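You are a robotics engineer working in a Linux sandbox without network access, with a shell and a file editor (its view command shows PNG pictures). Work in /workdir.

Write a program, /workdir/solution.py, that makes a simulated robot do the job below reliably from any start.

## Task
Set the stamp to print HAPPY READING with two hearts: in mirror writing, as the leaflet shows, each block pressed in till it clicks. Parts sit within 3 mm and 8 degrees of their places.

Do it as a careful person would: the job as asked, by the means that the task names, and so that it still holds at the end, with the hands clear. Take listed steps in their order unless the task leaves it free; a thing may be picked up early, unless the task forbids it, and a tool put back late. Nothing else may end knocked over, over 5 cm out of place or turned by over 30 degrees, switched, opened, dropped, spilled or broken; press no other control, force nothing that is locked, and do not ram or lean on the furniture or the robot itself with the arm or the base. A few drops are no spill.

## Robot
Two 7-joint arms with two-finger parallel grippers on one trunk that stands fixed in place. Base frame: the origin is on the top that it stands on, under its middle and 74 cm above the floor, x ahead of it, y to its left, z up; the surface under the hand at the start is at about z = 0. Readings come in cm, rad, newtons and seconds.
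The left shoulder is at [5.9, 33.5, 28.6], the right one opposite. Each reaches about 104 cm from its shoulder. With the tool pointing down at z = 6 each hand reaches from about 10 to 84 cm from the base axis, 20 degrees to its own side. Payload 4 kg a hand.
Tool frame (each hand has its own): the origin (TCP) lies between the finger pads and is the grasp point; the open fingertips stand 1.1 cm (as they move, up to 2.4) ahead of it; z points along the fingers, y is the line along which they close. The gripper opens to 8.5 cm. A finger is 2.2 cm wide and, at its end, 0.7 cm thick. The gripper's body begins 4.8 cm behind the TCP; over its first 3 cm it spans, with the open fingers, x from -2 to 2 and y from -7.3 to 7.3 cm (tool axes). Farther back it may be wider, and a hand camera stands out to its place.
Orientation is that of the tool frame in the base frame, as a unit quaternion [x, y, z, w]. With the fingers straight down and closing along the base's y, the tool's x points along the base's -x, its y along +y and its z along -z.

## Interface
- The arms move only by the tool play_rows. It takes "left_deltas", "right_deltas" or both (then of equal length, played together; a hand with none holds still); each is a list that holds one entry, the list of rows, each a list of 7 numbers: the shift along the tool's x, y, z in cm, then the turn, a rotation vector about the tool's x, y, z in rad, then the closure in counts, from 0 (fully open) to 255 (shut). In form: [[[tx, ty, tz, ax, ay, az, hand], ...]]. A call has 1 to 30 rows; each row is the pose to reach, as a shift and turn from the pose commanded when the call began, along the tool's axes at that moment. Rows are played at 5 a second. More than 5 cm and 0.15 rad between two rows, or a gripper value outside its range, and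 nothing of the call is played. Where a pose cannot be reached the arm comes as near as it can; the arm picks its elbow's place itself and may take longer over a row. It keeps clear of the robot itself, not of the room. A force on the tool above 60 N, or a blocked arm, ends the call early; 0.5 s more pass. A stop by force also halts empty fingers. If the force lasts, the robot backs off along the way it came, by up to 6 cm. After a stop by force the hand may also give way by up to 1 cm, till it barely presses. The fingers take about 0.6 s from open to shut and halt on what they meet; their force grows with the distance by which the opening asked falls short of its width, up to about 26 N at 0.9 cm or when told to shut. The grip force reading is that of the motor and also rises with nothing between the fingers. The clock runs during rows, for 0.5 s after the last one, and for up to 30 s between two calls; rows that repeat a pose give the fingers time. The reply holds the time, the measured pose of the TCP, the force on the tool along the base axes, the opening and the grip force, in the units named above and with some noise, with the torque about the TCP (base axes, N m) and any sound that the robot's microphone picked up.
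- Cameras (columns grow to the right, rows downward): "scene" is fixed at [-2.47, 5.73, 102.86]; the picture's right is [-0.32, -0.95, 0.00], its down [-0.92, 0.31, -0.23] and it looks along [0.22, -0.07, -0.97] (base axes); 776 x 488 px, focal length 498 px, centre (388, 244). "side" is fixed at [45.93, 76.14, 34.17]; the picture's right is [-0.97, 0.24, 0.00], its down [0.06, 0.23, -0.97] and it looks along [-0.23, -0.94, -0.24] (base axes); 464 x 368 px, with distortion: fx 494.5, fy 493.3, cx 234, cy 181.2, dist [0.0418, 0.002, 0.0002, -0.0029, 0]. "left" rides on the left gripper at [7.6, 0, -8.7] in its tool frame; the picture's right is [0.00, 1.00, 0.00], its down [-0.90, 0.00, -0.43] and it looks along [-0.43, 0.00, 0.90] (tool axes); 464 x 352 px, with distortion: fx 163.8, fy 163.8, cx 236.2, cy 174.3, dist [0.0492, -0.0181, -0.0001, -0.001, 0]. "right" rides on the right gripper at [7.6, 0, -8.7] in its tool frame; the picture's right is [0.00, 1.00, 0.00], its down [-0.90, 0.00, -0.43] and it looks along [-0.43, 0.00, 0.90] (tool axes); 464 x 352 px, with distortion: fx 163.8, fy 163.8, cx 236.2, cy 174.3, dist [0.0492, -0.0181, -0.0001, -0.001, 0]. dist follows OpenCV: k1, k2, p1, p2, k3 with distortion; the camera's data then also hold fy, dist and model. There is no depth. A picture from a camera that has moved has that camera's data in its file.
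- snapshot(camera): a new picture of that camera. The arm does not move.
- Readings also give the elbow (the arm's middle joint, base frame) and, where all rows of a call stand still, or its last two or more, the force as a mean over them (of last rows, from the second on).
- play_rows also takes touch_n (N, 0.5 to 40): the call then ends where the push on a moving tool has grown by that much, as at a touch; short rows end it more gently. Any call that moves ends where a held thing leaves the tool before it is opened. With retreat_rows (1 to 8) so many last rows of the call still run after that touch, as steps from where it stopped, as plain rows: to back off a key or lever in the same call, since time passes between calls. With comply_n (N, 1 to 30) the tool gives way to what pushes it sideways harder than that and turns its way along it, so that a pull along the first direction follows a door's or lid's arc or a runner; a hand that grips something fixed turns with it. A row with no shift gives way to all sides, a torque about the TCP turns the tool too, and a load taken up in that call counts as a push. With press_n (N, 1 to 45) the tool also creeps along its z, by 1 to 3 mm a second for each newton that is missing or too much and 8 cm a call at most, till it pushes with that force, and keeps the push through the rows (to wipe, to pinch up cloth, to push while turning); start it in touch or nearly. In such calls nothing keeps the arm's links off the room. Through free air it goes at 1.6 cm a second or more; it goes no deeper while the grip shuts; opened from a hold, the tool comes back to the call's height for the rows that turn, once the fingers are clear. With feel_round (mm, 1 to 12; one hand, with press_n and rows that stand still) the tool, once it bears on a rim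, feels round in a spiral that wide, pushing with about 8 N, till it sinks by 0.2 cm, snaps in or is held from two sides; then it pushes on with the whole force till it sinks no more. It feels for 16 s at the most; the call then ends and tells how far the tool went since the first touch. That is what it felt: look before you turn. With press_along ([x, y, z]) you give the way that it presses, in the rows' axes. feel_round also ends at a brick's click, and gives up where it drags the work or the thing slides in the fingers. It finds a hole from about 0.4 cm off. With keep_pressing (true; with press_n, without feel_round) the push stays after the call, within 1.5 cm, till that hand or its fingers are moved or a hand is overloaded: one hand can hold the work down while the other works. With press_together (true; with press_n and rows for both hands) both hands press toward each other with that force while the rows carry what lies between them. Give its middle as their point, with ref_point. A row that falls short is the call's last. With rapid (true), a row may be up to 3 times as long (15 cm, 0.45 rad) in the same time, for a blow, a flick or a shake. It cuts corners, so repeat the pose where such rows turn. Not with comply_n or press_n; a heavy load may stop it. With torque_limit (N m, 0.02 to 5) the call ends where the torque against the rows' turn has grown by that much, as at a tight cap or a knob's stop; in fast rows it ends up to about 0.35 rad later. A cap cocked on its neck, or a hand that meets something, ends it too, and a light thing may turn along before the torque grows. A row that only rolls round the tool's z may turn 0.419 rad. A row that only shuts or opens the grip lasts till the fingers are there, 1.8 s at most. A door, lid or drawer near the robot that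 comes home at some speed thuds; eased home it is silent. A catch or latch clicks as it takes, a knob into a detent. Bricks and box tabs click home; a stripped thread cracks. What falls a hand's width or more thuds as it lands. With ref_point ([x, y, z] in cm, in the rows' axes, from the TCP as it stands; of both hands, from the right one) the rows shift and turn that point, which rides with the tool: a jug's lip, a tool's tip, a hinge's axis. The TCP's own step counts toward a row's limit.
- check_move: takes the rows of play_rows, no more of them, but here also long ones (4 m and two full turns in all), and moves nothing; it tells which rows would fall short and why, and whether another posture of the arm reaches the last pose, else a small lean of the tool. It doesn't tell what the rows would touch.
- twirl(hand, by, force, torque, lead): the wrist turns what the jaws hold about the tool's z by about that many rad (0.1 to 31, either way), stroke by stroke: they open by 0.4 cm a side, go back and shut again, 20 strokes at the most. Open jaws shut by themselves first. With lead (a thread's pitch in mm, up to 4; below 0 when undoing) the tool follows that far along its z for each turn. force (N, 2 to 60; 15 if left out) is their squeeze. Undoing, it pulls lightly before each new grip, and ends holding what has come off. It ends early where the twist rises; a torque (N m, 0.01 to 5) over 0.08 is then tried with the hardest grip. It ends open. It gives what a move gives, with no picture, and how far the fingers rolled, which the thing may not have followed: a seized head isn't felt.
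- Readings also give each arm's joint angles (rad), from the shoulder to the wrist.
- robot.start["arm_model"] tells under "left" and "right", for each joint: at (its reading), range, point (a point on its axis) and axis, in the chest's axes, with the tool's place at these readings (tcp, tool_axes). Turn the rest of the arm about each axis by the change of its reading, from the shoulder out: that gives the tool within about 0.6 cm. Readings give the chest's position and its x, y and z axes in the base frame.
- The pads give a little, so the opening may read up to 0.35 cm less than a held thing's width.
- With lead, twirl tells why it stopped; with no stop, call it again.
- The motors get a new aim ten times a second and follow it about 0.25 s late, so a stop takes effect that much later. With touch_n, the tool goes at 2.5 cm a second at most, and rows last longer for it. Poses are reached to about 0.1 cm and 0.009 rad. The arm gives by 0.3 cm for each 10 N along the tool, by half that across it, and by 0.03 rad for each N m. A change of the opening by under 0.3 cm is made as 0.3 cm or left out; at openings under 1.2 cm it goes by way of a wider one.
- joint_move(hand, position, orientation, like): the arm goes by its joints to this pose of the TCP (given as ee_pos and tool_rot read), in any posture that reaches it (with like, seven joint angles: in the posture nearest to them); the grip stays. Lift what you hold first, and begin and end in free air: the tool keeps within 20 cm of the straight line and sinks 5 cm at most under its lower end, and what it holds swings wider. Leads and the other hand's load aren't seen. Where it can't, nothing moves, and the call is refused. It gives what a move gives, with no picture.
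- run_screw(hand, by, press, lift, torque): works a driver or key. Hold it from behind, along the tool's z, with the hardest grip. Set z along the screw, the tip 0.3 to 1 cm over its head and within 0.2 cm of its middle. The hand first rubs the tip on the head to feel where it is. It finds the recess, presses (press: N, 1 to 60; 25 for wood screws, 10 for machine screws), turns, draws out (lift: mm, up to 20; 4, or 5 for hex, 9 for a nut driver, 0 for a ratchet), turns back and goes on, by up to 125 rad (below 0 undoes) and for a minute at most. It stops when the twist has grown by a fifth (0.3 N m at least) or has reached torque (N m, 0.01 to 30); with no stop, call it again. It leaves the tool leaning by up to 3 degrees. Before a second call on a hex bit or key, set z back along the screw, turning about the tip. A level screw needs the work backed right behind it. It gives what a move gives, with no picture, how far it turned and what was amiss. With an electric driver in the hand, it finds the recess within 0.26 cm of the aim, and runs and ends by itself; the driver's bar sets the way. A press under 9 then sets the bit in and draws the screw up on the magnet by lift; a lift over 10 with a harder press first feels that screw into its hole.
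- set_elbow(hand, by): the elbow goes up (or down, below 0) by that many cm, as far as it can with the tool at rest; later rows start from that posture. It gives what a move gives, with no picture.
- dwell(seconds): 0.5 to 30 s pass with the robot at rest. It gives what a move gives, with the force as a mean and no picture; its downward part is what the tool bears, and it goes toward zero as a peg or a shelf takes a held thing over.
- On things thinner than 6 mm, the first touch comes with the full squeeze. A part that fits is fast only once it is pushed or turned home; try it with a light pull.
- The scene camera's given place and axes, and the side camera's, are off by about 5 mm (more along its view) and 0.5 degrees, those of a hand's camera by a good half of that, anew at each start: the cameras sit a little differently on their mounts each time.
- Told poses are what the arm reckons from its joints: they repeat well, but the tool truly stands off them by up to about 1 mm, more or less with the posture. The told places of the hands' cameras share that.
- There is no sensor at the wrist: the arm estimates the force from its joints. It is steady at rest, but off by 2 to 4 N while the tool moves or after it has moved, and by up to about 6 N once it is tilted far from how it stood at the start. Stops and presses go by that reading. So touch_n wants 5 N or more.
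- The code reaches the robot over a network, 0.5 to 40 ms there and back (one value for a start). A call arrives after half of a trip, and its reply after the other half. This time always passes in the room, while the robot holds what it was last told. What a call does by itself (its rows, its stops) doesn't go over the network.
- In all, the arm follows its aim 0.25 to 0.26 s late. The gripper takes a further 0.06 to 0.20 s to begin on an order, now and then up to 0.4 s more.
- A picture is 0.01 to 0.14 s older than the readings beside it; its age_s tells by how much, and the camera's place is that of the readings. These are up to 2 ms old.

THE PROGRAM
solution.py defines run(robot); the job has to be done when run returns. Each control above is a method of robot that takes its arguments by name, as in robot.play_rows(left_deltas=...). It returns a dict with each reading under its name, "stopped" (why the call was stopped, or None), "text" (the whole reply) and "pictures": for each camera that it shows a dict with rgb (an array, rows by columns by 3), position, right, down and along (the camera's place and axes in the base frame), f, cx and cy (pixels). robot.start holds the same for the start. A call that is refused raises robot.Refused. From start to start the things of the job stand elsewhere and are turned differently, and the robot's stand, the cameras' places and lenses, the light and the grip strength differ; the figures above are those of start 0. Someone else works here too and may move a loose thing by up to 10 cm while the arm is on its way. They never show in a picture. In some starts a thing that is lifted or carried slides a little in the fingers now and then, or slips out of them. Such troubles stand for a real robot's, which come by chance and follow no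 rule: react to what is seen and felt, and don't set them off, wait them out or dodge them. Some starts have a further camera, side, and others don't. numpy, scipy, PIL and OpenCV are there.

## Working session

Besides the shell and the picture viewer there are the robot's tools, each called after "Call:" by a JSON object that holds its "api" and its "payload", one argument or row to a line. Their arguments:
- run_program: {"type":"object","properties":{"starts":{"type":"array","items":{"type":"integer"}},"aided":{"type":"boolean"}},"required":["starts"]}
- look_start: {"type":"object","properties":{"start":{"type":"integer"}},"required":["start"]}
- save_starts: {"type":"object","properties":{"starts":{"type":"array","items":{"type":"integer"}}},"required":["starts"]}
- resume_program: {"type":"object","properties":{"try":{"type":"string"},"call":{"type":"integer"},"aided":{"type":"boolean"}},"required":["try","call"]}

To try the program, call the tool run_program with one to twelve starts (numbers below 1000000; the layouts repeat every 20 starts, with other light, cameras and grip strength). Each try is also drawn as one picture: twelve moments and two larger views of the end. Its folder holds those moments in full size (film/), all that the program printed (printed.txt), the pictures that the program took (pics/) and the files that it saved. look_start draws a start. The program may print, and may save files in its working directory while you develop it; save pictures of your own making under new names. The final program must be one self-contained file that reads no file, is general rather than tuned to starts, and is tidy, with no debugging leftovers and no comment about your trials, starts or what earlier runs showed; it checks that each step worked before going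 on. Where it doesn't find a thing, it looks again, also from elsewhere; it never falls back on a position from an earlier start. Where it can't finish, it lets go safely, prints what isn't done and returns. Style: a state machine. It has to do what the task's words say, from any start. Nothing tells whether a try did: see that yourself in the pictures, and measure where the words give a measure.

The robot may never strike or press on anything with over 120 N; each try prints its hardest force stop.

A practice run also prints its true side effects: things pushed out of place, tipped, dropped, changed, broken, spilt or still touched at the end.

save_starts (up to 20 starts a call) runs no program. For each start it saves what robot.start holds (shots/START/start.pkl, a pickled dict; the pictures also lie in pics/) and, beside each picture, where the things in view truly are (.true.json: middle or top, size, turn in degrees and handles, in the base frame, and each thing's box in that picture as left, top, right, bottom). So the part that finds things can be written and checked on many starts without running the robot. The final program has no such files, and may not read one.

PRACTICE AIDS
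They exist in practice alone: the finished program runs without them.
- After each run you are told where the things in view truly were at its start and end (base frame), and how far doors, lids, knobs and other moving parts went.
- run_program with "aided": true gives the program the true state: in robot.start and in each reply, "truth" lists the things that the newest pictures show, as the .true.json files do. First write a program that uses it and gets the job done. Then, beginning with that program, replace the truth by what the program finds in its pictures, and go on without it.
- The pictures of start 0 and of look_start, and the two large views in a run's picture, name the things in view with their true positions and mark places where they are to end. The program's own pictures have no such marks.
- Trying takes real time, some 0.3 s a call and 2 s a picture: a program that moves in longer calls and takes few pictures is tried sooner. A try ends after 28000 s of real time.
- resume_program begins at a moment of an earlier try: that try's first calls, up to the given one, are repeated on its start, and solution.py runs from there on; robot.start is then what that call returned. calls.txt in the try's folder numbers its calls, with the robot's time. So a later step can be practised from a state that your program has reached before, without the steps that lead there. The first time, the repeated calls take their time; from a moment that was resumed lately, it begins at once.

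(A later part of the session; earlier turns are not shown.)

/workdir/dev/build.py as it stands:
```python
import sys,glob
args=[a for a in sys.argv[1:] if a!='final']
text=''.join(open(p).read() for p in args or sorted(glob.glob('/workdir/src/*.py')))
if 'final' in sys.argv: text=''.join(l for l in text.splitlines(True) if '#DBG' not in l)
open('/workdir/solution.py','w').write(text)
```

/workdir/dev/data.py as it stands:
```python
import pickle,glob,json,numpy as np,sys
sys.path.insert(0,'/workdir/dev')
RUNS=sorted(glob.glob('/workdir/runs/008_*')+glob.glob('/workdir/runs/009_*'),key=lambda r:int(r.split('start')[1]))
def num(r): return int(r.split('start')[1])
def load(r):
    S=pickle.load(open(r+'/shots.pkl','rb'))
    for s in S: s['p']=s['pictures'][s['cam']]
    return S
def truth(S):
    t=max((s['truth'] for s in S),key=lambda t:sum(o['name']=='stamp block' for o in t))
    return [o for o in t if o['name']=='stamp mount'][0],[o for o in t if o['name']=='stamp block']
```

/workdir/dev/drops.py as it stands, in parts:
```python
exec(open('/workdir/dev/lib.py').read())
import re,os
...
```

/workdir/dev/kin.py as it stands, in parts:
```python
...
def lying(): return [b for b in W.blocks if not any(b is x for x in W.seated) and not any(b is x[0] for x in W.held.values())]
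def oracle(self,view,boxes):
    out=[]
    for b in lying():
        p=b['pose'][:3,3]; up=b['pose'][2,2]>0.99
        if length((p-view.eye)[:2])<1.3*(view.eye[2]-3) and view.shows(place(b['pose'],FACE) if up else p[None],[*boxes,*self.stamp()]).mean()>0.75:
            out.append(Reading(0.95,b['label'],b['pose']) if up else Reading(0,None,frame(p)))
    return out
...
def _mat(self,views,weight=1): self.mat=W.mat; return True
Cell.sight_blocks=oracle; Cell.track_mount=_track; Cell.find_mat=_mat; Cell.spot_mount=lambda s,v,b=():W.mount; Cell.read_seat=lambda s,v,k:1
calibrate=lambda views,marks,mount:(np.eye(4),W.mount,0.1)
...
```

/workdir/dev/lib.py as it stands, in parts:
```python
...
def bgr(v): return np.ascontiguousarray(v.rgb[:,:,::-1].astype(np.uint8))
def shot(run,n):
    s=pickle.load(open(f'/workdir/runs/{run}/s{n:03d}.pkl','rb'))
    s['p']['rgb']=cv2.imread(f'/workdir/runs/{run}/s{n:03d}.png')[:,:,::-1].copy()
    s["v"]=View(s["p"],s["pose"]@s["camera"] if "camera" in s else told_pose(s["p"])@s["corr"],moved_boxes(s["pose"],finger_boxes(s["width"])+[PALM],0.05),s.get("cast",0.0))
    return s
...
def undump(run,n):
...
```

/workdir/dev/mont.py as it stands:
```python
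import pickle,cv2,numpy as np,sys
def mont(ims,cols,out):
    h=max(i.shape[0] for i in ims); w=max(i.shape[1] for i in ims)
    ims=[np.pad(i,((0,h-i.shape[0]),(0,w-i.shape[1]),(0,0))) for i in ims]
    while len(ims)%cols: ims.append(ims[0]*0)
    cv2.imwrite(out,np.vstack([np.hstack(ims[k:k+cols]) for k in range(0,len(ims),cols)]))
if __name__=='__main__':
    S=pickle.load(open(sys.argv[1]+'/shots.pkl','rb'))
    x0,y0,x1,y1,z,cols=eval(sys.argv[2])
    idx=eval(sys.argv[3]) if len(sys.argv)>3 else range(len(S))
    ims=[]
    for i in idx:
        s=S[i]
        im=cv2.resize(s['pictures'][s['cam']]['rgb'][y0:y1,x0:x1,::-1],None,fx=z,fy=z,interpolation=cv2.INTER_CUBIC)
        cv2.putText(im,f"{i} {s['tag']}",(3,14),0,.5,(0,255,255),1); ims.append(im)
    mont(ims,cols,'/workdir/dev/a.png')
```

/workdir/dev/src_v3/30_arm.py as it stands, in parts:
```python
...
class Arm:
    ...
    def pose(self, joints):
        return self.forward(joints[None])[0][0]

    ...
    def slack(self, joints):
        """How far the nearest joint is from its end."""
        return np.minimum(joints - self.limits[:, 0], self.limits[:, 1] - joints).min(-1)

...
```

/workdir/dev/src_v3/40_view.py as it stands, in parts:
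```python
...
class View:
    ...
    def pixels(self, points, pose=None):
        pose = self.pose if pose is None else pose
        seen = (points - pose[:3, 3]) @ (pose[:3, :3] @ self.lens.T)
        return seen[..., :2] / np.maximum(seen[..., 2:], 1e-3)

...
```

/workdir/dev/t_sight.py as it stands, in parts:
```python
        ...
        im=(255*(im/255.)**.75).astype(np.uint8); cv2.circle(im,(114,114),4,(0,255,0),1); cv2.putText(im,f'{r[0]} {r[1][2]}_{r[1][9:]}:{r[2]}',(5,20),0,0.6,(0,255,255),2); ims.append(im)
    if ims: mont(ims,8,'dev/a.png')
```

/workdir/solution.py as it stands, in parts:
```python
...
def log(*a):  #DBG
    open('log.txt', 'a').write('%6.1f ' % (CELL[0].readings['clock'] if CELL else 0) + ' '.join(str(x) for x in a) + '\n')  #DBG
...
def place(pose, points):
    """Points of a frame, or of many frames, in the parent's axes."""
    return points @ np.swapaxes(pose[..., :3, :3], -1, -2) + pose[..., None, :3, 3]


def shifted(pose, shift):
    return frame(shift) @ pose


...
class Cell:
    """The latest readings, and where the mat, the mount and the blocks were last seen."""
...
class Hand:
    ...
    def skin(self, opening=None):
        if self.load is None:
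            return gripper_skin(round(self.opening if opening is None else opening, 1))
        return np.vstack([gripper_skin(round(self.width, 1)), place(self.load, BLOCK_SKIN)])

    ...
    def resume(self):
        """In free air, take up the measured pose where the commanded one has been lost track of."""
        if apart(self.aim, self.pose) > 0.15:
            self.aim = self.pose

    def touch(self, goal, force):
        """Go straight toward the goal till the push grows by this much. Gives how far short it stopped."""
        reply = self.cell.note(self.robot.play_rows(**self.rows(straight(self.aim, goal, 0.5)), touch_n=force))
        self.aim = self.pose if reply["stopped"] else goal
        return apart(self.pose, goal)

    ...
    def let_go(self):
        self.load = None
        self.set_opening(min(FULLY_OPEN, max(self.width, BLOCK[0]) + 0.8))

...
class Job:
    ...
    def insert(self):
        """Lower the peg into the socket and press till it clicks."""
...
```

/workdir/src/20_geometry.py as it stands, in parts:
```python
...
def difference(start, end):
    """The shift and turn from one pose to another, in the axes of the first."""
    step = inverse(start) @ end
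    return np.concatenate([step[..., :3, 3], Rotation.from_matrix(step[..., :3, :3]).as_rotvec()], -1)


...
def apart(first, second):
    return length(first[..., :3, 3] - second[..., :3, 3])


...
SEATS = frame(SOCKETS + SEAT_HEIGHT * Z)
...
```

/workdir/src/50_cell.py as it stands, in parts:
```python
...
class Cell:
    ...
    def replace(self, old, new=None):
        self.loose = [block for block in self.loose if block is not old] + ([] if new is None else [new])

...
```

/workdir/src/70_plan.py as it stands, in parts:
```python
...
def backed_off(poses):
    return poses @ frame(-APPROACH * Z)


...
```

```bash
cd /workdir && python3 - <<'E'
import re
s=open('dev/kin.py').read()
s=s.replace("def oracle(self,view,boxes):","def oracle(self,view,boxes=()):")
s=s.replace("Cell.read_seat=lambda s,v,k:1","Cell.read_seat=lambda s,v,k:any(apart(b['pose'],W.mount@SEATS[k])<0.4 for b in W.seated)*1.0")
open('dev/kin.py','w').write(s)
E
python3 dev/build.py; cat dev/lib.py | head -50; (timeout 500 python3 dev/kin.py "range(0,6)" "[0]" > /tmp/k0.txt 2>&1 &) ; timeout 500 python3 dev/kin.py "range(6,12)" "[0]"; sleep 20; cat /tmp/k0.txt
```

```text
import os; os.environ["OMP_NUM_THREADS"]=os.environ["OPENBLAS_NUM_THREADS"]="1"; import cv2; cv2.setNumThreads(0)
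import glob,sys,time
sys.path.insert(0,'/workdir/dev')
for _p in sorted(glob.glob('/workdir/src/*.py')): exec(compile(open(_p).read(),_p,'exec'))
from data import *
from mont import mont
np.set_printoptions(precision=3,suppress=True,linewidth=170)
def mkview(s,corr=np.eye(4)):
    return View(s["p"],told_pose(s["p"])@corr,moved_boxes(s['pose'],finger_boxes(s["width"])+HOUSINGS[2:3],0.05) if 'pose' in s else ())
def tpose(o,z=None): return level(o['centre'][0],o['centre'][1],o['centre'][2] if z is None else z,np.radians(o['yaw']))
def bgr(v): return np.ascontiguousarray(v.rgb[:,:,::-1].astype(np.uint8))
def shot(run,n):
    s=pickle.load(open(f'/workdir/runs/{run}/s{n:03d}.pkl','rb'))
    s['p']['rgb']=cv2.imread(f'/workdir/runs/{run}/s{n:03d}.png')[:,:,::-1].copy()
    s["v"]=View(s["p"],s["pose"]@s["camera"] if "camera" in s else told_pose(s["p"])@s["corr"],moved_boxes(s["pose"],finger_boxes(s["width"])+[PALM],0.05),s.get("cast",0.0))
    return s
def zoom(v,pt,half=30,z=10,pts=(),col=(0,255,0)):
    c=v.pixels(np.array(pt)[None])[0].round().astype(int); im=bgr(v)
    im=np.pad(im,((half,half),(half,half),(0,0)))[c[1]:c[1]+2*half,c[0]:c[0]+2*half]
    im=cv2.resize(im,None,fx=z,fy=z,interpolation=cv2.INTER_CUBIC)
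    for P in pts:
        for p in v.pixels(P): cv2.circle(im,tuple(((p-c+half+.5)*z-.5).round().astype(int)),1,col,-1)
    return im
def show_marks(v,marks,pose,z=2):
    im=cv2.resize(bgr(v),None,fx=z,fy=z,interpolation=cv2.INTER_CUBIC); im=(255*(im/255.)**.7).astype(np.uint8)
    for p,e,f in zip(marks.pixels,mark_misses(v,marks,pose),marks.weights>0): cv2.circle(im,tuple(((p+.5)*z-.5).round().astype(int)),1,(255,0,255) if not f else (0,255,0) if abs(e)<.7 else (0,0,255),-1)
    return im
class FakeRobot:
    class Refused(Exception): pass
    def __init__(s,start): s.start=start
def mkjob(layout):
    CELL.clear()
    return Job(FakeRobot(pickle.load(open(f'/workdir/shots/{layout%20}/start.pkl','rb'))))
def undump(run,n):
    d=pickle.load(open(f'/workdir/runs/{run}/d{n:02d}.pkl','rb'))
    st=dict(d['start']); st['pictures']=pickle.load(open('/workdir/shots/0/start.pkl','rb'))['pictures']
    j=Job(FakeRobot(st)); vars(j.cell).update(d['cell']); j.cell.loose=[Reading(*b) for b in j.cell.loose]
    H={h.name:h for h in j.hands}
    for k,h in H.items(): vars(h).update(d['hands'][k])
    j.hand=H[d['hand']]; j.slot=d['slot']
    if d['block']: j.block=next((b for b in j.cell.loose if np.allclose(b.pose,d['block'][2])),Reading(*d['block']))
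    if d['plan']: p=d['plan']; j.plan=Plan(0,H[p[0]],Grip(*p[1]),*p[2:])
    print(d['why']); return j
log=lambda *a:print(*a)
def setarm(h,joints):
    pose=h.arm.forward(np.array(joints)[None])[0][0]
    h.cell.readings.update({h.name+'_joint angles':joints,h.name+'_ee_pos':pose[:3,3],h.name+'_tool_rot':Rotation.from_matrix(pose[:3,:3]).as_quat()}); h.aim=pose
def from_shot(run,n):
    s=shot(run,n); j=mkjob(int(run.split('start')[1])); c=j.cell
    c.mat,c.mount,c.seated,c.loose=s['mat'],s['mount'],s['seated'],[Reading(*b) for b in s['loose']]
6 0 seated 14 clock 496 cpu 50 swings 4 stages 7 hits [] {}
7 0 seated 14 clock 503 cpu 30 swings 17 stages 5 hits [] {}
8 0 seated 14 clock 478 cpu 31 swings 6 stages 5 hits [] {}
9 0 seated 14 clock 509 cpu 63 swings 8 stages 7 hits [] {}
10 0 seated 14 clock 430 cpu 17 swings 2 stages 2 hits [] {}
11 0 seated 14 clock 433 cpu 27 swings 5 stages 2 hits [] {}
0 0 seated 14 clock 448 cpu 24 swings 1 stages 2 hits [] {}
1 0 seated 14 clock 441 cpu 33 swings 8 stages 3 hits [] {}
2 0 seated 14 clock 477 cpu 26 swings 14 stages 3 hits [] {}
3 0 seated 14 clock 460 cpu 29 swings 2 stages 4 hits [] {}
4 0 seated 14 clock 467 cpu 32 swings 112 stages 4 hits [] {}
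5 0 seated 14 clock 473 cpu 19 swings 20 stages 2 hits [] {}
```

```bash
cd /workdir && python3 - <<'E'
import sys; sys.path.insert(0,'/workdir/dev'); from sub import sub
sub('80','''        self.robot, self.cell = robot, Cell(robot.start)
''','''        self.robot, self.cell = robot, Cell(robot.start)
        self.troubles = (Mishap, robot.Refused, ValueError, IndexError, cv2.error)      # the last from pictures that show too little
''')
sub('80','''            except (Mishap, self.robot.Refused) as mishap:
                print(f"{state.__name__}: {mishap}")
                log('MISHAP', mishap); dump''','''            except self.troubles as mishap:
                print(f"{state.__name__}: {mishap}")
                if not isinstance(mishap, Mishap): import traceback; log(traceback.format_exc())  #DBG
                log('MISHAP', mishap); dump''')
sub('80','''        steps = [self.put_down] * (self.hand.load is not None) + [self.hand.withdraw, self.hand.park]
        for step in steps if self.cell.mount is not None else ():
            try:
                step()
            except (Mishap, self.robot.Refused) as mishap:
                print(f"finish: {mishap}")
''','''        hand = self.hand
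        for step in (hand.withdraw, self.put_down, hand.withdraw, self.put_down, hand.lower_load):
            if hand.load is not None:
                self.attempt(step)
        for step in (hand.withdraw, hand.park) if self.cell.mount is not None else ():
            self.attempt(step)
''')
sub('80','''    def finish(self):
''','''    def attempt(self, step):
        try:
            step()
        except self.troubles as mishap:
            print(f"{step.__name__}: {mishap}")

    def finish(self):
''')
sub('60','''    def withdraw(self):
''','''    def lower_load(self):
        """Set the held block down on whatever is below it."""
        self.resume()
        self.touch(shifted(self.aim, -min(14, place(self.pose, self.skin())[:, 2].min()) * Z), 6)
        self.let_go()

    def withdraw(self):
''')
E
python3 dev/build.py; python3 -c "import ast;ast.parse(open('solution.py').read())"
```

```text
(no output)
```

Call:
{"api": "run_program", "payload": {
  "starts": [7,8,9],
  "aided": true
}}

```text
start 7: the program ran to its end; ended at 720 s after 515 calls; force stops 0; side effects: none; picture: runs/017_start7/film.png
truly, at the start (base frame, cm): stamp mount middle [31.3, -16.2, 2.1], turned -54.0 degrees; stamp block middle [39.9, -30.7, 2.1], turned -62.0 degrees; stamp block middle [33.1, -37.4, 2.1], turned 72.0 degrees; stamp block middle [24.2, 15.8, 2.1], turned -70.0 degrees; stamp block middle [40.0, 4.8, 2.1], turned -109.0 degrees; stamp block middle [32.1, 5.3, 2.1], turned -136.0 degrees; stamp block middle [28.5, 16.9, 2.1], turned 89.0 degrees; stamp block middle [17.8, 4.9, 2.1], turned 64.0 degrees; stamp block middle [16.5, -1.3, 1.3], turned -168.0 degrees; stamp block middle [12.4, -12.7, 1.3], turned -89.0 degrees;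 stamp block middle [32.4, 1.0, 2.1], turned 61.0 degrees; stamp block middle [38.7, -37.4, 2.1], turned 112.0 degrees; stamp block middle [20.5, -31.4, 2.1], turned -15.0 degrees; stamp block middle [15.0, -23.7, 1.1], turned -12.0 degrees; greeting stamp leaflet middle [62.1, -10.4, 13.3], turned -89.0 degrees; project board middle [34.0, -15.5, 0.4], turned -90.0 degrees
truly, at the end (base frame, cm): stamp mount middle [31.5, -16.2, 2.1], turned -54.0 degrees; stamp block middle [37.5, -20.2, 3.9], turned -54.0 degrees; stamp block middle [36.1, -18.4, 3.9], turned 126.0 degrees; stamp block middle [34.8, -16.6, 3.9], turned -54.0 degrees; stamp block middle [33.5, -14.8, 3.9], turned -54.0 degrees; stamp block middle [32.1, -13.0, 3.9], turned -54.0 degrees; stamp block middle [30.8, -11.1, 3.9], turned -54.0 degrees; stamp block middle [29.5, -9.3, 3.9], turned -54.0 degrees; stamp block middle [33.4, -23.2, 3.9], turned -54.0 degrees; stamp block middle [32.1, -21.4, 3.9], turned -54.0 degrees; stamp block middle [30.8, -19.5, 3.9], turned -54.0 degrees; stamp block middle [29.4, -17.7, 3.9], turned -54.0 degrees; stamp block middle [28.1, -15.9, 3.9], turned 126.0 degrees; stamp block middle [26.8, -14.1, 3.9], turned -54.0 degrees; stamp block middle [25.4, -12.3, 3.9], turned -54.0 degrees; colour wheel leaflet middle [63.4, -52.0, 101.3], turned -90.0 degrees
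align: the block has slid in the fingers
The stamp is set.

start 8: the program ran to its end; ended at 767 s after 539 calls; force stops 0; side effects: none; picture: runs/017_start8/film.png
truly, at the start (base frame, cm): stamp mount middle [37.9, 1.5, 2.1], turned 150.0 degrees; stamp block middle [27.7, -13.0, 2.1], turned 25.0 degrees; stamp block middle [41.2, -10.6, 2.1], turned -137.0 degrees; stamp block middle [19.4, 4.9, 2.1], turned 148.0 degrees; stamp block middle [41.7, 14.5, 2.1], turned -96.0 degrees; stamp block middle [9.9, -11.5, 1.3], turned 148.0 degrees; stamp block middle [35.9, 26.7, 2.1], turned 107.0 degrees; stamp block middle [20.5, 33.0, 2.1], turned -46.0 degrees; stamp block middle [14.5, 22.0, 1.2], turned -101.0 degrees; stamp block middle [15.0, -1.6, 1.2], turned -83.0 degrees; stamp block middle [18.6, 27.6, 2.1], turned 42.0 degrees; stamp block middle [36.8, 18.3, 2.1], turned 59.0 degrees; stamp block middle [35.8, -16.2, 2.1], turned 93.0 degrees; stamp block middle [16.1, -15.1, 1.3], turned -69.0 degrees; stamp block middle [10.4, -6.5, 1.3], turned 180.0 degrees; greeting stamp leaflet middle [61.0, 4.5, 13.3], turned -90.0 degrees
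truly, at the end (base frame, cm): stamp mount middle [38.0, 1.1, 2.1], turned 151.0 degrees; stamp block middle [45.1, 0.0, 3.9], turned -29.0 degrees; stamp block middle [43.2, 1.1, 3.9], turned 151.0 degrees; stamp block middle [41.2, 2.2, 3.9], turned -29.0 degrees; stamp block middle [39.3, 3.3, 3.9], turned -29.0 degrees; stamp block middle [37.3, 4.4, 3.9], turned -30.0 degrees; stamp block middle [35.3, 5.5, 3.9], turned -29.0 degrees; stamp block middle [33.4, 6.6, 3.9], turned -29.0 degrees; stamp block middle [42.7, -4.4, 3.9], turned -29.0 degrees; stamp block middle [40.7, -3.3, 3.9], turned -29.0 degrees; stamp block middle [38.8, -2.2, 3.9], turned -29.0 degrees; stamp block middle [36.8, -1.1, 3.9], turned -29.0 degrees; stamp block middle [34.8, 0.0, 3.9], turned 150.0 degrees; stamp block middle [32.9, 1.1, 3.9], turned -30.0 degrees; stamp block middle [30.9, 2.2, 3.9], turned -30.0 degrees; colour wheel leaflet middle [63.4, -32.0, 101.3], turned -90.0 degrees
inspect: a block is not where it was seen
examine: what looked like a block is none
inspect: a block is not where it was seen
inspect: a block is not where it was seen
examine: what looked like a block is none
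examine: what looked like a block is none
examine: what looked like a block is none
examine: what looked like a block is none
The stamp is set.

start 9: the program ran to its end; ended at 736 s after 522 calls; force stops 0; side effects: none; picture: runs/017_start9/film.png
truly, at the start (base frame, cm): stamp mount middle [29.5, 4.5, 2.1], turned -90.0 degrees; stamp block middle [28.2, -14.5, 2.1], turned -170.0 degrees; stamp block middle [37.4, 1.9, 2.1], turned 89.0 degrees; stamp block middle [4.9, 19.2, 1.3], turned 118.0 degrees; stamp block middle [38.9, 12.1, 2.1], turned 151.0 degrees; stamp block middle [20.2, 6.5, 2.1], turned 149.0 degrees; stamp block middle [44.0, 2.9, 2.1], turned 23.0 degrees; stamp block middle [20.1, 38.6, 2.1], turned -128.0 degrees; stamp block middle [19.5, 22.8, 2.1], turned -141.0 degrees; stamp block middle [19.3, -2.4, 2.1], turned -15.0 degrees; stamp block middle [21.7, 11.1, 2.1], turned 81.0 degrees; stamp block middle [31.8, 18.5, 2.1], turned -15.0 degrees; stamp block middle [37.8, -10.4, 2.1], turned -11.0 degrees; stamp block middle [13.1, 15.9, 1.3], turned -73.0 degrees; stamp block middle [10.1, -21.8, 1.3], turned -142.0 degrees; greeting stamp leaflet middle [61.4, 8.6, 13.3], turned -90.0 degrees
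truly, at the end (base frame, cm): stamp mount middle [29.5, 4.1, 2.1], turned -90.0 degrees; stamp block middle [32.0, -2.6, 3.9], turned -90.0 degrees; stamp block middle [32.0, -0.4, 3.9], turned 90.0 degrees; stamp block middle [27.0, 1.9, 3.9], turned -90.0 degrees; stamp block middle [32.0, 6.4, 3.9], turned -90.0 degrees; stamp block middle [32.0, 4.1, 3.9], turned -90.0 degrees; stamp block middle [32.0, 8.6, 3.9], turned -91.0 degrees; stamp block middle [32.0, 10.9, 3.9], turned -91.0 degrees; stamp block middle [27.0, -2.6, 3.9], turned -90.0 degrees; stamp block middle [27.0, -0.4, 3.9], turned -90.0 degrees; stamp block middle [32.0, 1.9, 3.9], turned -90.0 degrees; stamp block middle [27.0, 4.1, 3.9], turned -90.0 degrees; stamp block middle [27.0, 6.4, 3.9], turned 90.0 degrees; stamp block middle [27.0, 8.6, 3.9], turned -91.0 degrees; stamp block middle [27.0, 10.9, 3.9], turned -91.0 degrees; colour wheel leaflet middle [63.4, -32.0, 101.3], turned -90.0 degrees
approach: the block does not lie as it did
grasp: the fingers met something on their way
The stamp is set.
```

View /workdir/runs/017_start8/film.png

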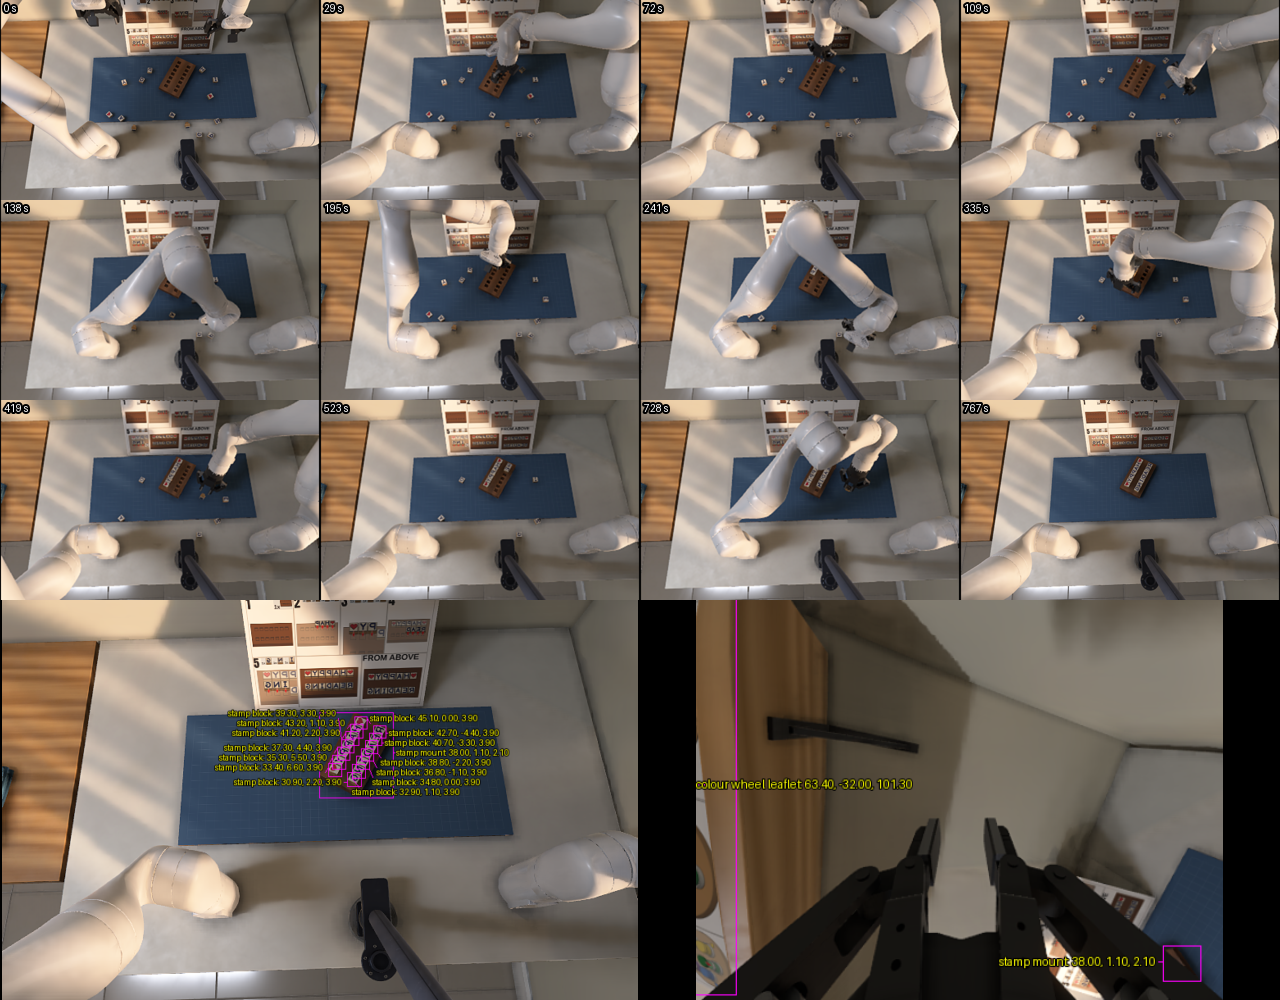

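```bash
cd /workdir; for k in 7 8 9; do echo == $k; grep -B14 -A1 MISHAP runs/017_start$k/log.txt | cut -c1-170 | head -150; done
```

```text
== 7
 219.8   shot 38
 219.8   block Y 0.98 [32.1   5.36  2.05]
 219.8 decide right 5
 219.8   plan right cost 2.8 set angle 0 open 4.2
 219.8 approach right 5
 224.6   shot 39
 224.6   near 0.94 [ 0.01 -0.01  0.    0.    0.   -0.  ] z 2.05
 224.6 grasp right 5
 228.6   width 2.29 off [-0.07  0.02 -0.   -0.    0.01  0.  ]
 229.3 carry right 5
 232.7 align right 5
 232.7   shot 40
 232.7   mount [-0.02 -0.05 -0.02 -0.    0.   -0.  ] False
 232.7   held 0.98 [-1.84 -0.12  0.01] mm width 2.29
 232.7 MISHAP the block has slid in the fingers
 232.7   dump 1
== 8
  64.4   steer [-0.03 -0.01 -1.   -0.   -0.   -0.  ]
  65.5   enter [-0.03  0.01 -0.47 -0.   -0.   -0.  ] lag 0.08 push -0.1
  66.4   press z 6.37 push 0.3 0
  67.3   press z 6.33 push 6.2 0
  68.2   press z 6.32 push 11.2 0
  69.1   >> heard: snap
  69.1   press z 6.22 push 13.2 1
  70.0   pressed [-0.01  0.02  0.01  0.    0.    0.  ] 1
  71.8 confirm right 0
  71.8   shot 13
  71.8   seat 0 0.99 [0.01 0.01 0.  ]
  71.8 choose right 0
  71.8 inspect right 1
  74.0   shot 14
  74.0 MISHAP a block is not where it was seen
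  74.0   dump 1
--
 331.2   >> heard: snap
 331.2   press z 7.46 push 22.0 1
 333.3 confirm right 6
 333.3   shot 57
 333.3   seat 6 0.99 [-0.    0.01  0.  ]
 333.3 choose right 6
 333.3 inspect right 7
 334.8   shot 58
 334.8   block None 0.00 [36.1   5.17  4.65]
 334.8 examine right 7
 336.9   shot 59
 340.3   shot 60
 340.3   body 0.22 last 0.43 tilt 60 [36.71  5.06  4.59] 2
 340.3   body 0.22 last 0.43 tilt 60 [36.86  5.02  4.59] 2
 340.3 MISHAP what looked like a block is none
 340.3   dump 2
 340.3 recover right 7
 340.3 choose right 7
 340.3 inspect right 7
 347.4   shot 61
 347.4 MISHAP a block is not where it was seen
 347.4   dump 3
--
 351.0 search right 7
 353.4   shot 63
 353.4   search 6 EIGNAD
 353.4 choose right 7
 353.4 search right 7
 358.2   shot 64
 358.2   search 6 GADNEI
 358.2 choose right 7
 358.2 search right 7
 362.5   shot 65
 362.5   search 7 GADNEI?
 362.5 choose right 7
 362.5 inspect right 7
 369.4   shot 66
 369.4 MISHAP a block is not where it was seen
 369.4   dump 4
--
 589.9   >> heard: snap
 589.9   press z 7.47 push 19.5 1
 592.0 confirm right 10
 592.0   shot 103
 592.0   seat 10 0.98 [-0.02  0.    0.01]
 592.0 choose right 10
 592.0 inspect right 11
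 593.6   shot 104
 593.6   block None 0.00 [42.15  2.46  4.65]
 593.6 examine right 11
 596.1   shot 105
 599.6   shot 106
 599.6   body 0.13 last 0.31 tilt 38 [42.56  1.73  4.59] 2
 599.6   body 0.07 last 0.86 tilt 41 [42.78  1.8   3.95] 2
 599.6 MISHAP what looked like a block is none
 599.6   dump 5
 599.6 recover right 11
 599.6 choose right 11
 599.6 inspect right 11
 606.0   shot 107
 606.0   block None 0.00 [39.55 -2.23  4.65]
 606.0 examine right 11
 608.5   shot 108
 611.9   shot 109
 611.9   body 0.08 last 0.33 tilt 41 [40.56 -2.32  4.31] 2
 611.9   body -0.20 last 0.00 tilt 21 [40.78 -1.88  6.32] 1
 611.9 MISHAP what looked like a block is none
 611.9   dump 6
 611.9 recover right 11
 611.9 choose right 11
 611.9 inspect right 11
 617.6   shot 110
 617.6   block None 0.00 [34.38  5.72  4.65]
 617.6 examine right 11
 621.5   shot 111
 624.9   shot 112
 624.9   body 0.47 last 0.28 tilt 13 [35.18  5.88  4.64] 2
 624.9   body 0.03 last 0.02 tilt 0 [35.05  5.57  6.35] 1
 624.9 MISHAP what looked like a block is none
 624.9   dump 7
--
 688.5   press z 6.21 push 12.1 1
 689.2   pressed [-0.02  0.02 -0.02  0.    0.    0.  ] 1
 691.0 confirm left 12
 691.0   shot 122
 691.0   seat 12 0.96 [ 0.   -0.   -0.01]
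 691.0 choose left 12
 691.0 inspect left 13
 692.5   shot 123
 692.5   block None 0.00 [34.1   0.58  4.65]
 692.5 examine left 13
 696.2   shot 124
 702.1   shot 125
 702.1   body 0.18 last 0.47 tilt 46 [35.26  0.84  6.35] 2
 702.1   body 0.28 last 0.47 tilt 45 [35.52  0.56  6.79] 2
 702.1 MISHAP what looked like a block is none
 702.1   dump 8
== 9
  88.7   >> heard: snap
  88.7   press z 6.14 push 14.6 1
  89.4   pressed [ 0.02 -0.01 -0.03  0.   -0.01  0.  ] 1
  91.3 confirm right 0
  91.3   shot 16
  91.3   seat 0 0.97 [-0. -0.  0.]
  91.3 choose right 0
  91.3 inspect right 1
 103.5   shot 17
 103.5   block H 0.97 [37.43  1.91  2.05]
 103.5 decide right 1
 103.5   plan right cost 11.7 stage angle -15 open 4.0
 103.5 approach right 1
 111.1   shot 18
 111.1 MISHAP the block does not lie as it did
 111.1   dump 1
--
 579.3 inspect right 12
 586.9   shot 98
 586.9   block None 0.00 [40.08 20.48  2.05]
 586.9 examine right 12
 590.0   shot 99
 592.8   shot 100
 592.8   body 0.94 last 0.97 tilt 90 [40.   20.61  1.95] 1
 592.8 decide right 12
 592.8   plan left cost 15.1 stage angle 60 open 4.0
 592.8 approach right 12
 606.4   shot 101
 606.4   body 0.93 last 0.94 tilt 90 [39.99 20.63  1.95] 1
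 606.4   near 0.94 [0. 0. 0. 0. 0. 0.] z 1.95
 606.4 grasp left 12
 610.1 MISHAP the fingers met something on their way
 610.1   dump 2
```

```bash
cd /workdir && sed -n 50,80p dev/lib.py; cat > /tmp/a.py <<'E'
exec(open('/workdir/dev/lib.py').read())
ims=[]
for n in (13,14,57,58,103,104,122,123):
    s=shot('017_start8',n); im=bgr(s['v'])
    nx=shot('017_start8',n+1)
    for b in nx['loose']:
        if b[1] is None:
            p=s['v'].pixels(b[2][None,:3,3])[0]; cv2.circle(im,tuple(p.round().astype(int)),12,(0,255,0),1)
    cv2.putText(im,str(n),(5,20),0,.7,(0,255,255),2); ims.append(im)
for n in (17,18,100,101):
    s=shot('017_start9',n); im=bgr(s['v']); cv2.putText(im,'9:'+str(n),(5,20),0,.7,(0,255,255),2); ims.append(im)
mont(ims,4,'dev/a.png')
E
python3 /tmp/a.py; grep -A40 "fingers met" runs/017_start9/log.txt | cut -c1-160; grep -n "" runs/017_start9/calls.txt | awk -F'[ \t]+' '{print}' | grep -n "60[6-9]\.\|61[0-3]\." | cut -c1-300
```

```text
    c.mat,c.mount,c.seated,c.loose=s['mat'],s['mount'],s['seated'],[Reading(*b) for b in s['loose']]
    for h in j.hands:
        setarm(h,s['joints'][h.name])
        if h.name==s['cam']: j.hand=h
    return j,s
def show_sil(sil,pose,point,z=6):
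    facing = Rotation.align_vectors([sil.eye - point], [Z])[0].as_matrix()
    ij=np.round((sil.points-point)@facing[:,:2]/0.13).astype(int)+23
    im=np.full((47,47,3),60,np.uint8); im[ij[:,0],ij[:,1]]=np.c_[0*sil.wood,sil.wood*255,sil.expected(pose)*255]
    return cv2.resize(im,None,fx=z,fy=z,interpolation=cv2.INTER_NEAREST)
 610.1 MISHAP the fingers met something on their way
 610.1   dump 2
 610.1 recover left 12
 611.2 choose left 12
 611.2 search left 12
 613.9   shot 102
 613.9   search 2 G?
 613.9 choose left 12
 613.9 inspect left 12
 616.4   shot 103
 616.4   block None 0.00 [39.95 20.46  2.05]
 616.4 examine left 12
 620.0   shot 104
 622.8   shot 105
 622.8   body 0.92 last 0.97 tilt 90 [40.   20.63  1.95] 1
 622.8 decide left 12
 622.8   plan left cost 15.4 stage angle 45 open 4.0
 622.8 approach left 12
 633.4   shot 106
 633.4   body 0.91 last 0.76 tilt 90 [39.99 20.64  1.95] 1
 633.4   near 0.92 [ 0.  0.  0.  0. -0. -0.] z 1.95
 633.4 grasp left 12
 637.9   width 2.08 off [-0.02 -0.02 -0.05 -0.01 -0.   -0.  ]
 638.6 carry left 12
 638.6 put_down left 12
 644.2   shot 107
 646.7   put [ 38.   -13.5    2.05] short 0.22 push 0.1
 648.8 inspect left 12
 651.5   shot 108
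 651.5   block N 0.97 [ 38.13 -13.5    2.05]
 651.5 decide left 12
 651.5   plan left cost 2.2 set angle 0 open 4.2
 651.5 approach left 12
 655.4   shot 109
 655.4   near 0.96 [ 0.01 -0.01  0.    0.    0.   -0.  ] z 2.05
 655.4 grasp left 12
 659.5   width 2.27 off [ 0.06 -0.    0.13 -0.   -0.    0.  ]
 660.3 carry left 12
 662.7 align left 12
 662.7   shot 110
 662.7   mount [ 0.01 -0.01  0.01 -0.    0.   -0.  ] False
433:433:433 606.4 s play_rows
434:434:434 606.5 s snapshot
435:435:435 607.5 s check_move
436:436:436 610.1 s play_rows
437:437:437 611.2 s play_rows
438:438:438 613.9 s play_rows
```

View /workdir/dev/a.png

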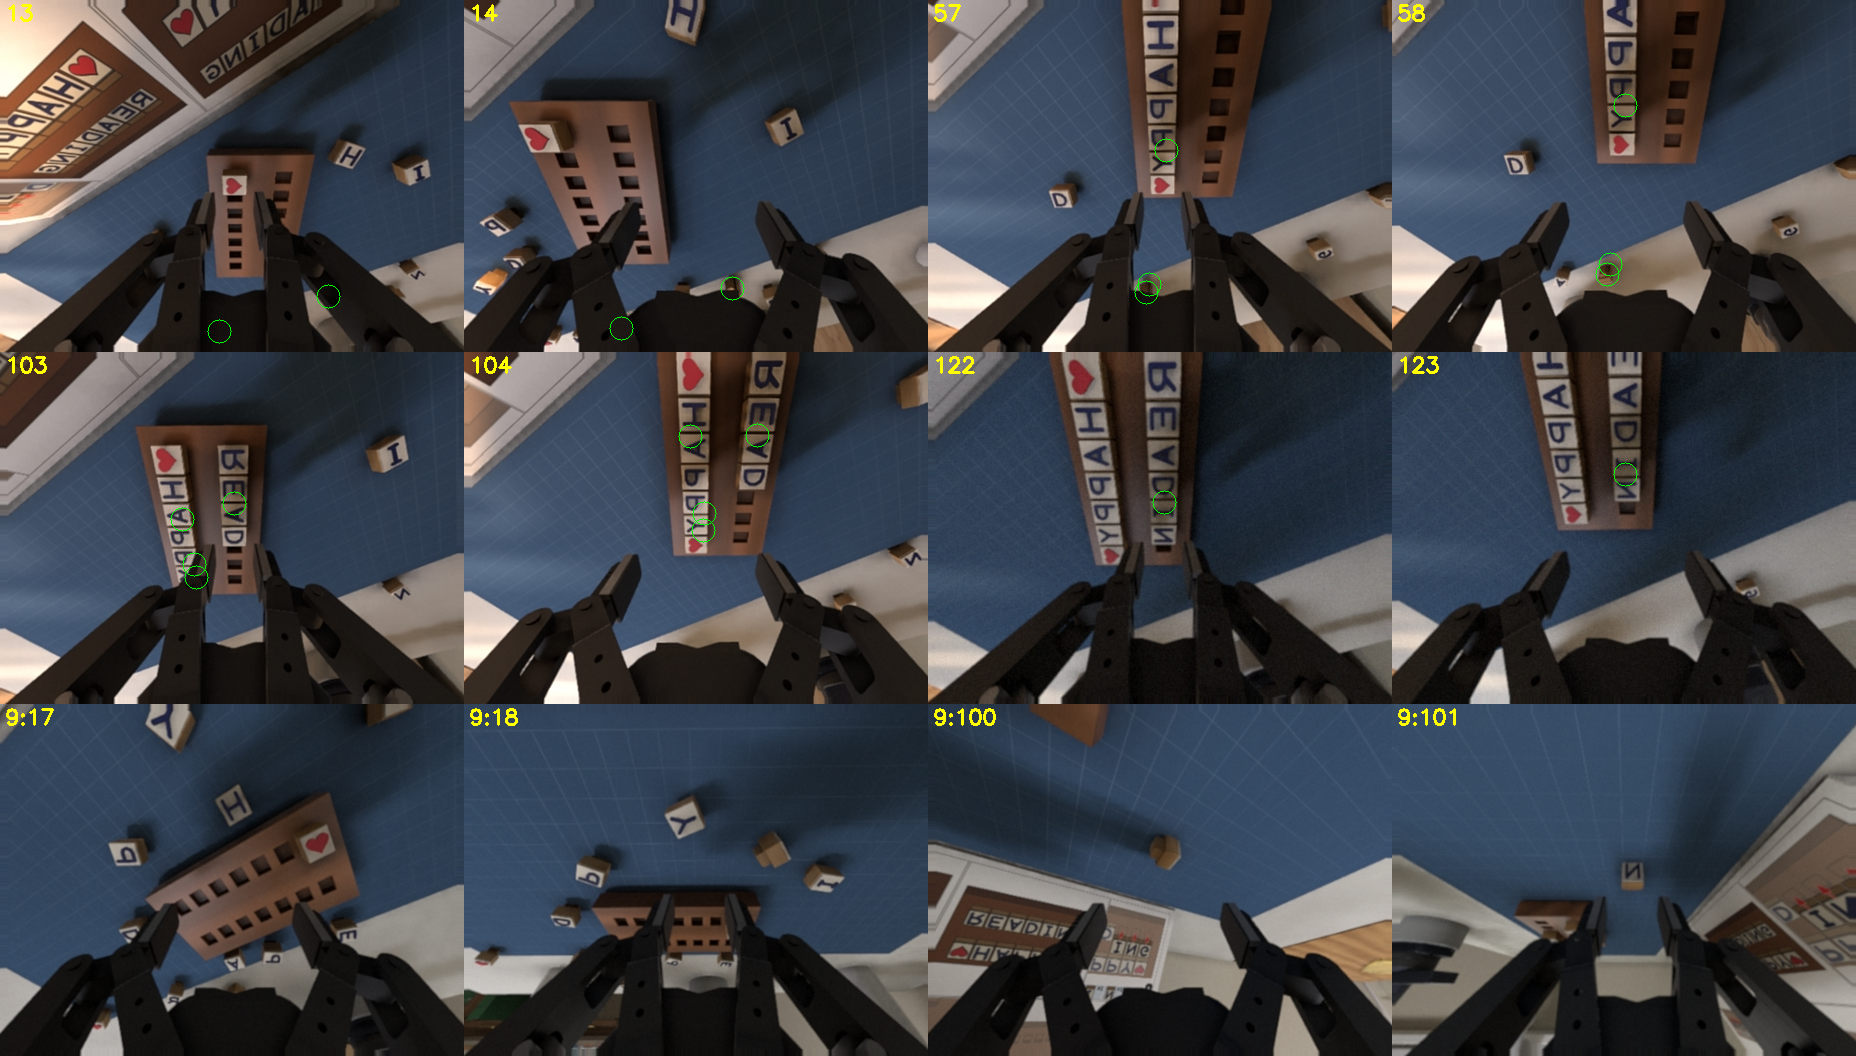

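```bash
cd /workdir && cat > /tmp/a.py <<'E'
exec(open('/workdir/dev/lib.py').read())
j=undump('017_start9',2); h=j.hand
print(j.cell.readings['text']); tool=j.block.pose@j.plan.grip.tool
print(difference(tool,h.pose), h.joints, h.arm.slack(h.joints), h.arm.limits.T)
s=shot('017_start9',101); print(s['joints'], difference(backed_off(tool),s['pose']))
E
python3 /tmp/a.py; grep -h "width .* off" runs/01[57]_*/log.txt | sed 's/.*off//' | tr -d '[]' | awk '{d=sqrt($1*$1+$2*$2+$3*$3); printf "%.2f\n", d}' | sort -n | uniq -c | tail -20
```

```text
grasp: the fingers met something on their way
clock: 610.1
left_ee_pos: [39.83, 21.35, 4.08]
left_tool_rot: [0.68, 0.686, -0.184, 0.184]
left_ft_force: [1.8, -2.0, -2.3]
left_ft_torque: [0.13, 0.31, -0.06]
left_width: 4.0
left_finger_force: 0.1
left_joint angles: [0.197, 0.71, 0.436, 2.232, -1.253, 0.855, -0.279]
left_elbow: [33.19, 28.2, 60.29]
right_ee_pos: [40.91, -39.9, 72.48]
right_tool_rot: [0.646, 0.493, 0.384, 0.438]
right_ft_force: [-0.9, 0.7, -1.1]
right_ft_torque: [-0.26, -0.2, -0.46]
right_width: 8.52
right_finger_force: 0.1
right_joint angles: [0.101, -0.506, 0.059, 1.503, 0.305, 0.927, 1.262]
right_elbow: [-14.2, -35.61, 65.39]
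left joints allow a turn about the tool's z of: [5.76, -2.793]
chest position: [0.01, 0.01, 28.58]
chest axes: [[1.0, 0.0, 0.0], [0.0, 1.0, 0.0], [0.0, 0.0, 1.0]]
[-0.348 -0.163  0.044  0.005 -0.003  0.005] [ 0.197  0.71   0.436  2.232 -1.253  0.855 -0.279] 0.29872999999999994 [[-3.054 -2.199 -3.054  0.035 -3.054 -2.042 -3.054]
 [ 3.054  2.199  3.054  2.531  3.054  2.042  3.054]]
{'left': array([ 0.187,  0.613,  0.511,  2.21 , -1.093,  0.93 , -0.389]), 'right': array([ 0.101, -0.506,  0.059,  1.503,  0.305,  0.927,  1.262])} [-0.212 -0.118  0.02   0.004 -0.004  0.004]
      4 0.01
      6 0.02
     12 0.03
     27 0.04
     23 0.05
     23 0.06
     17 0.07
      9 0.08
     11 0.09
      8 0.10
      2 0.11
      2 0.12
      3 0.13
      4 0.14
      3 0.15
      1 0.17
      1 0.19
      1 0.21
      1 0.26
```

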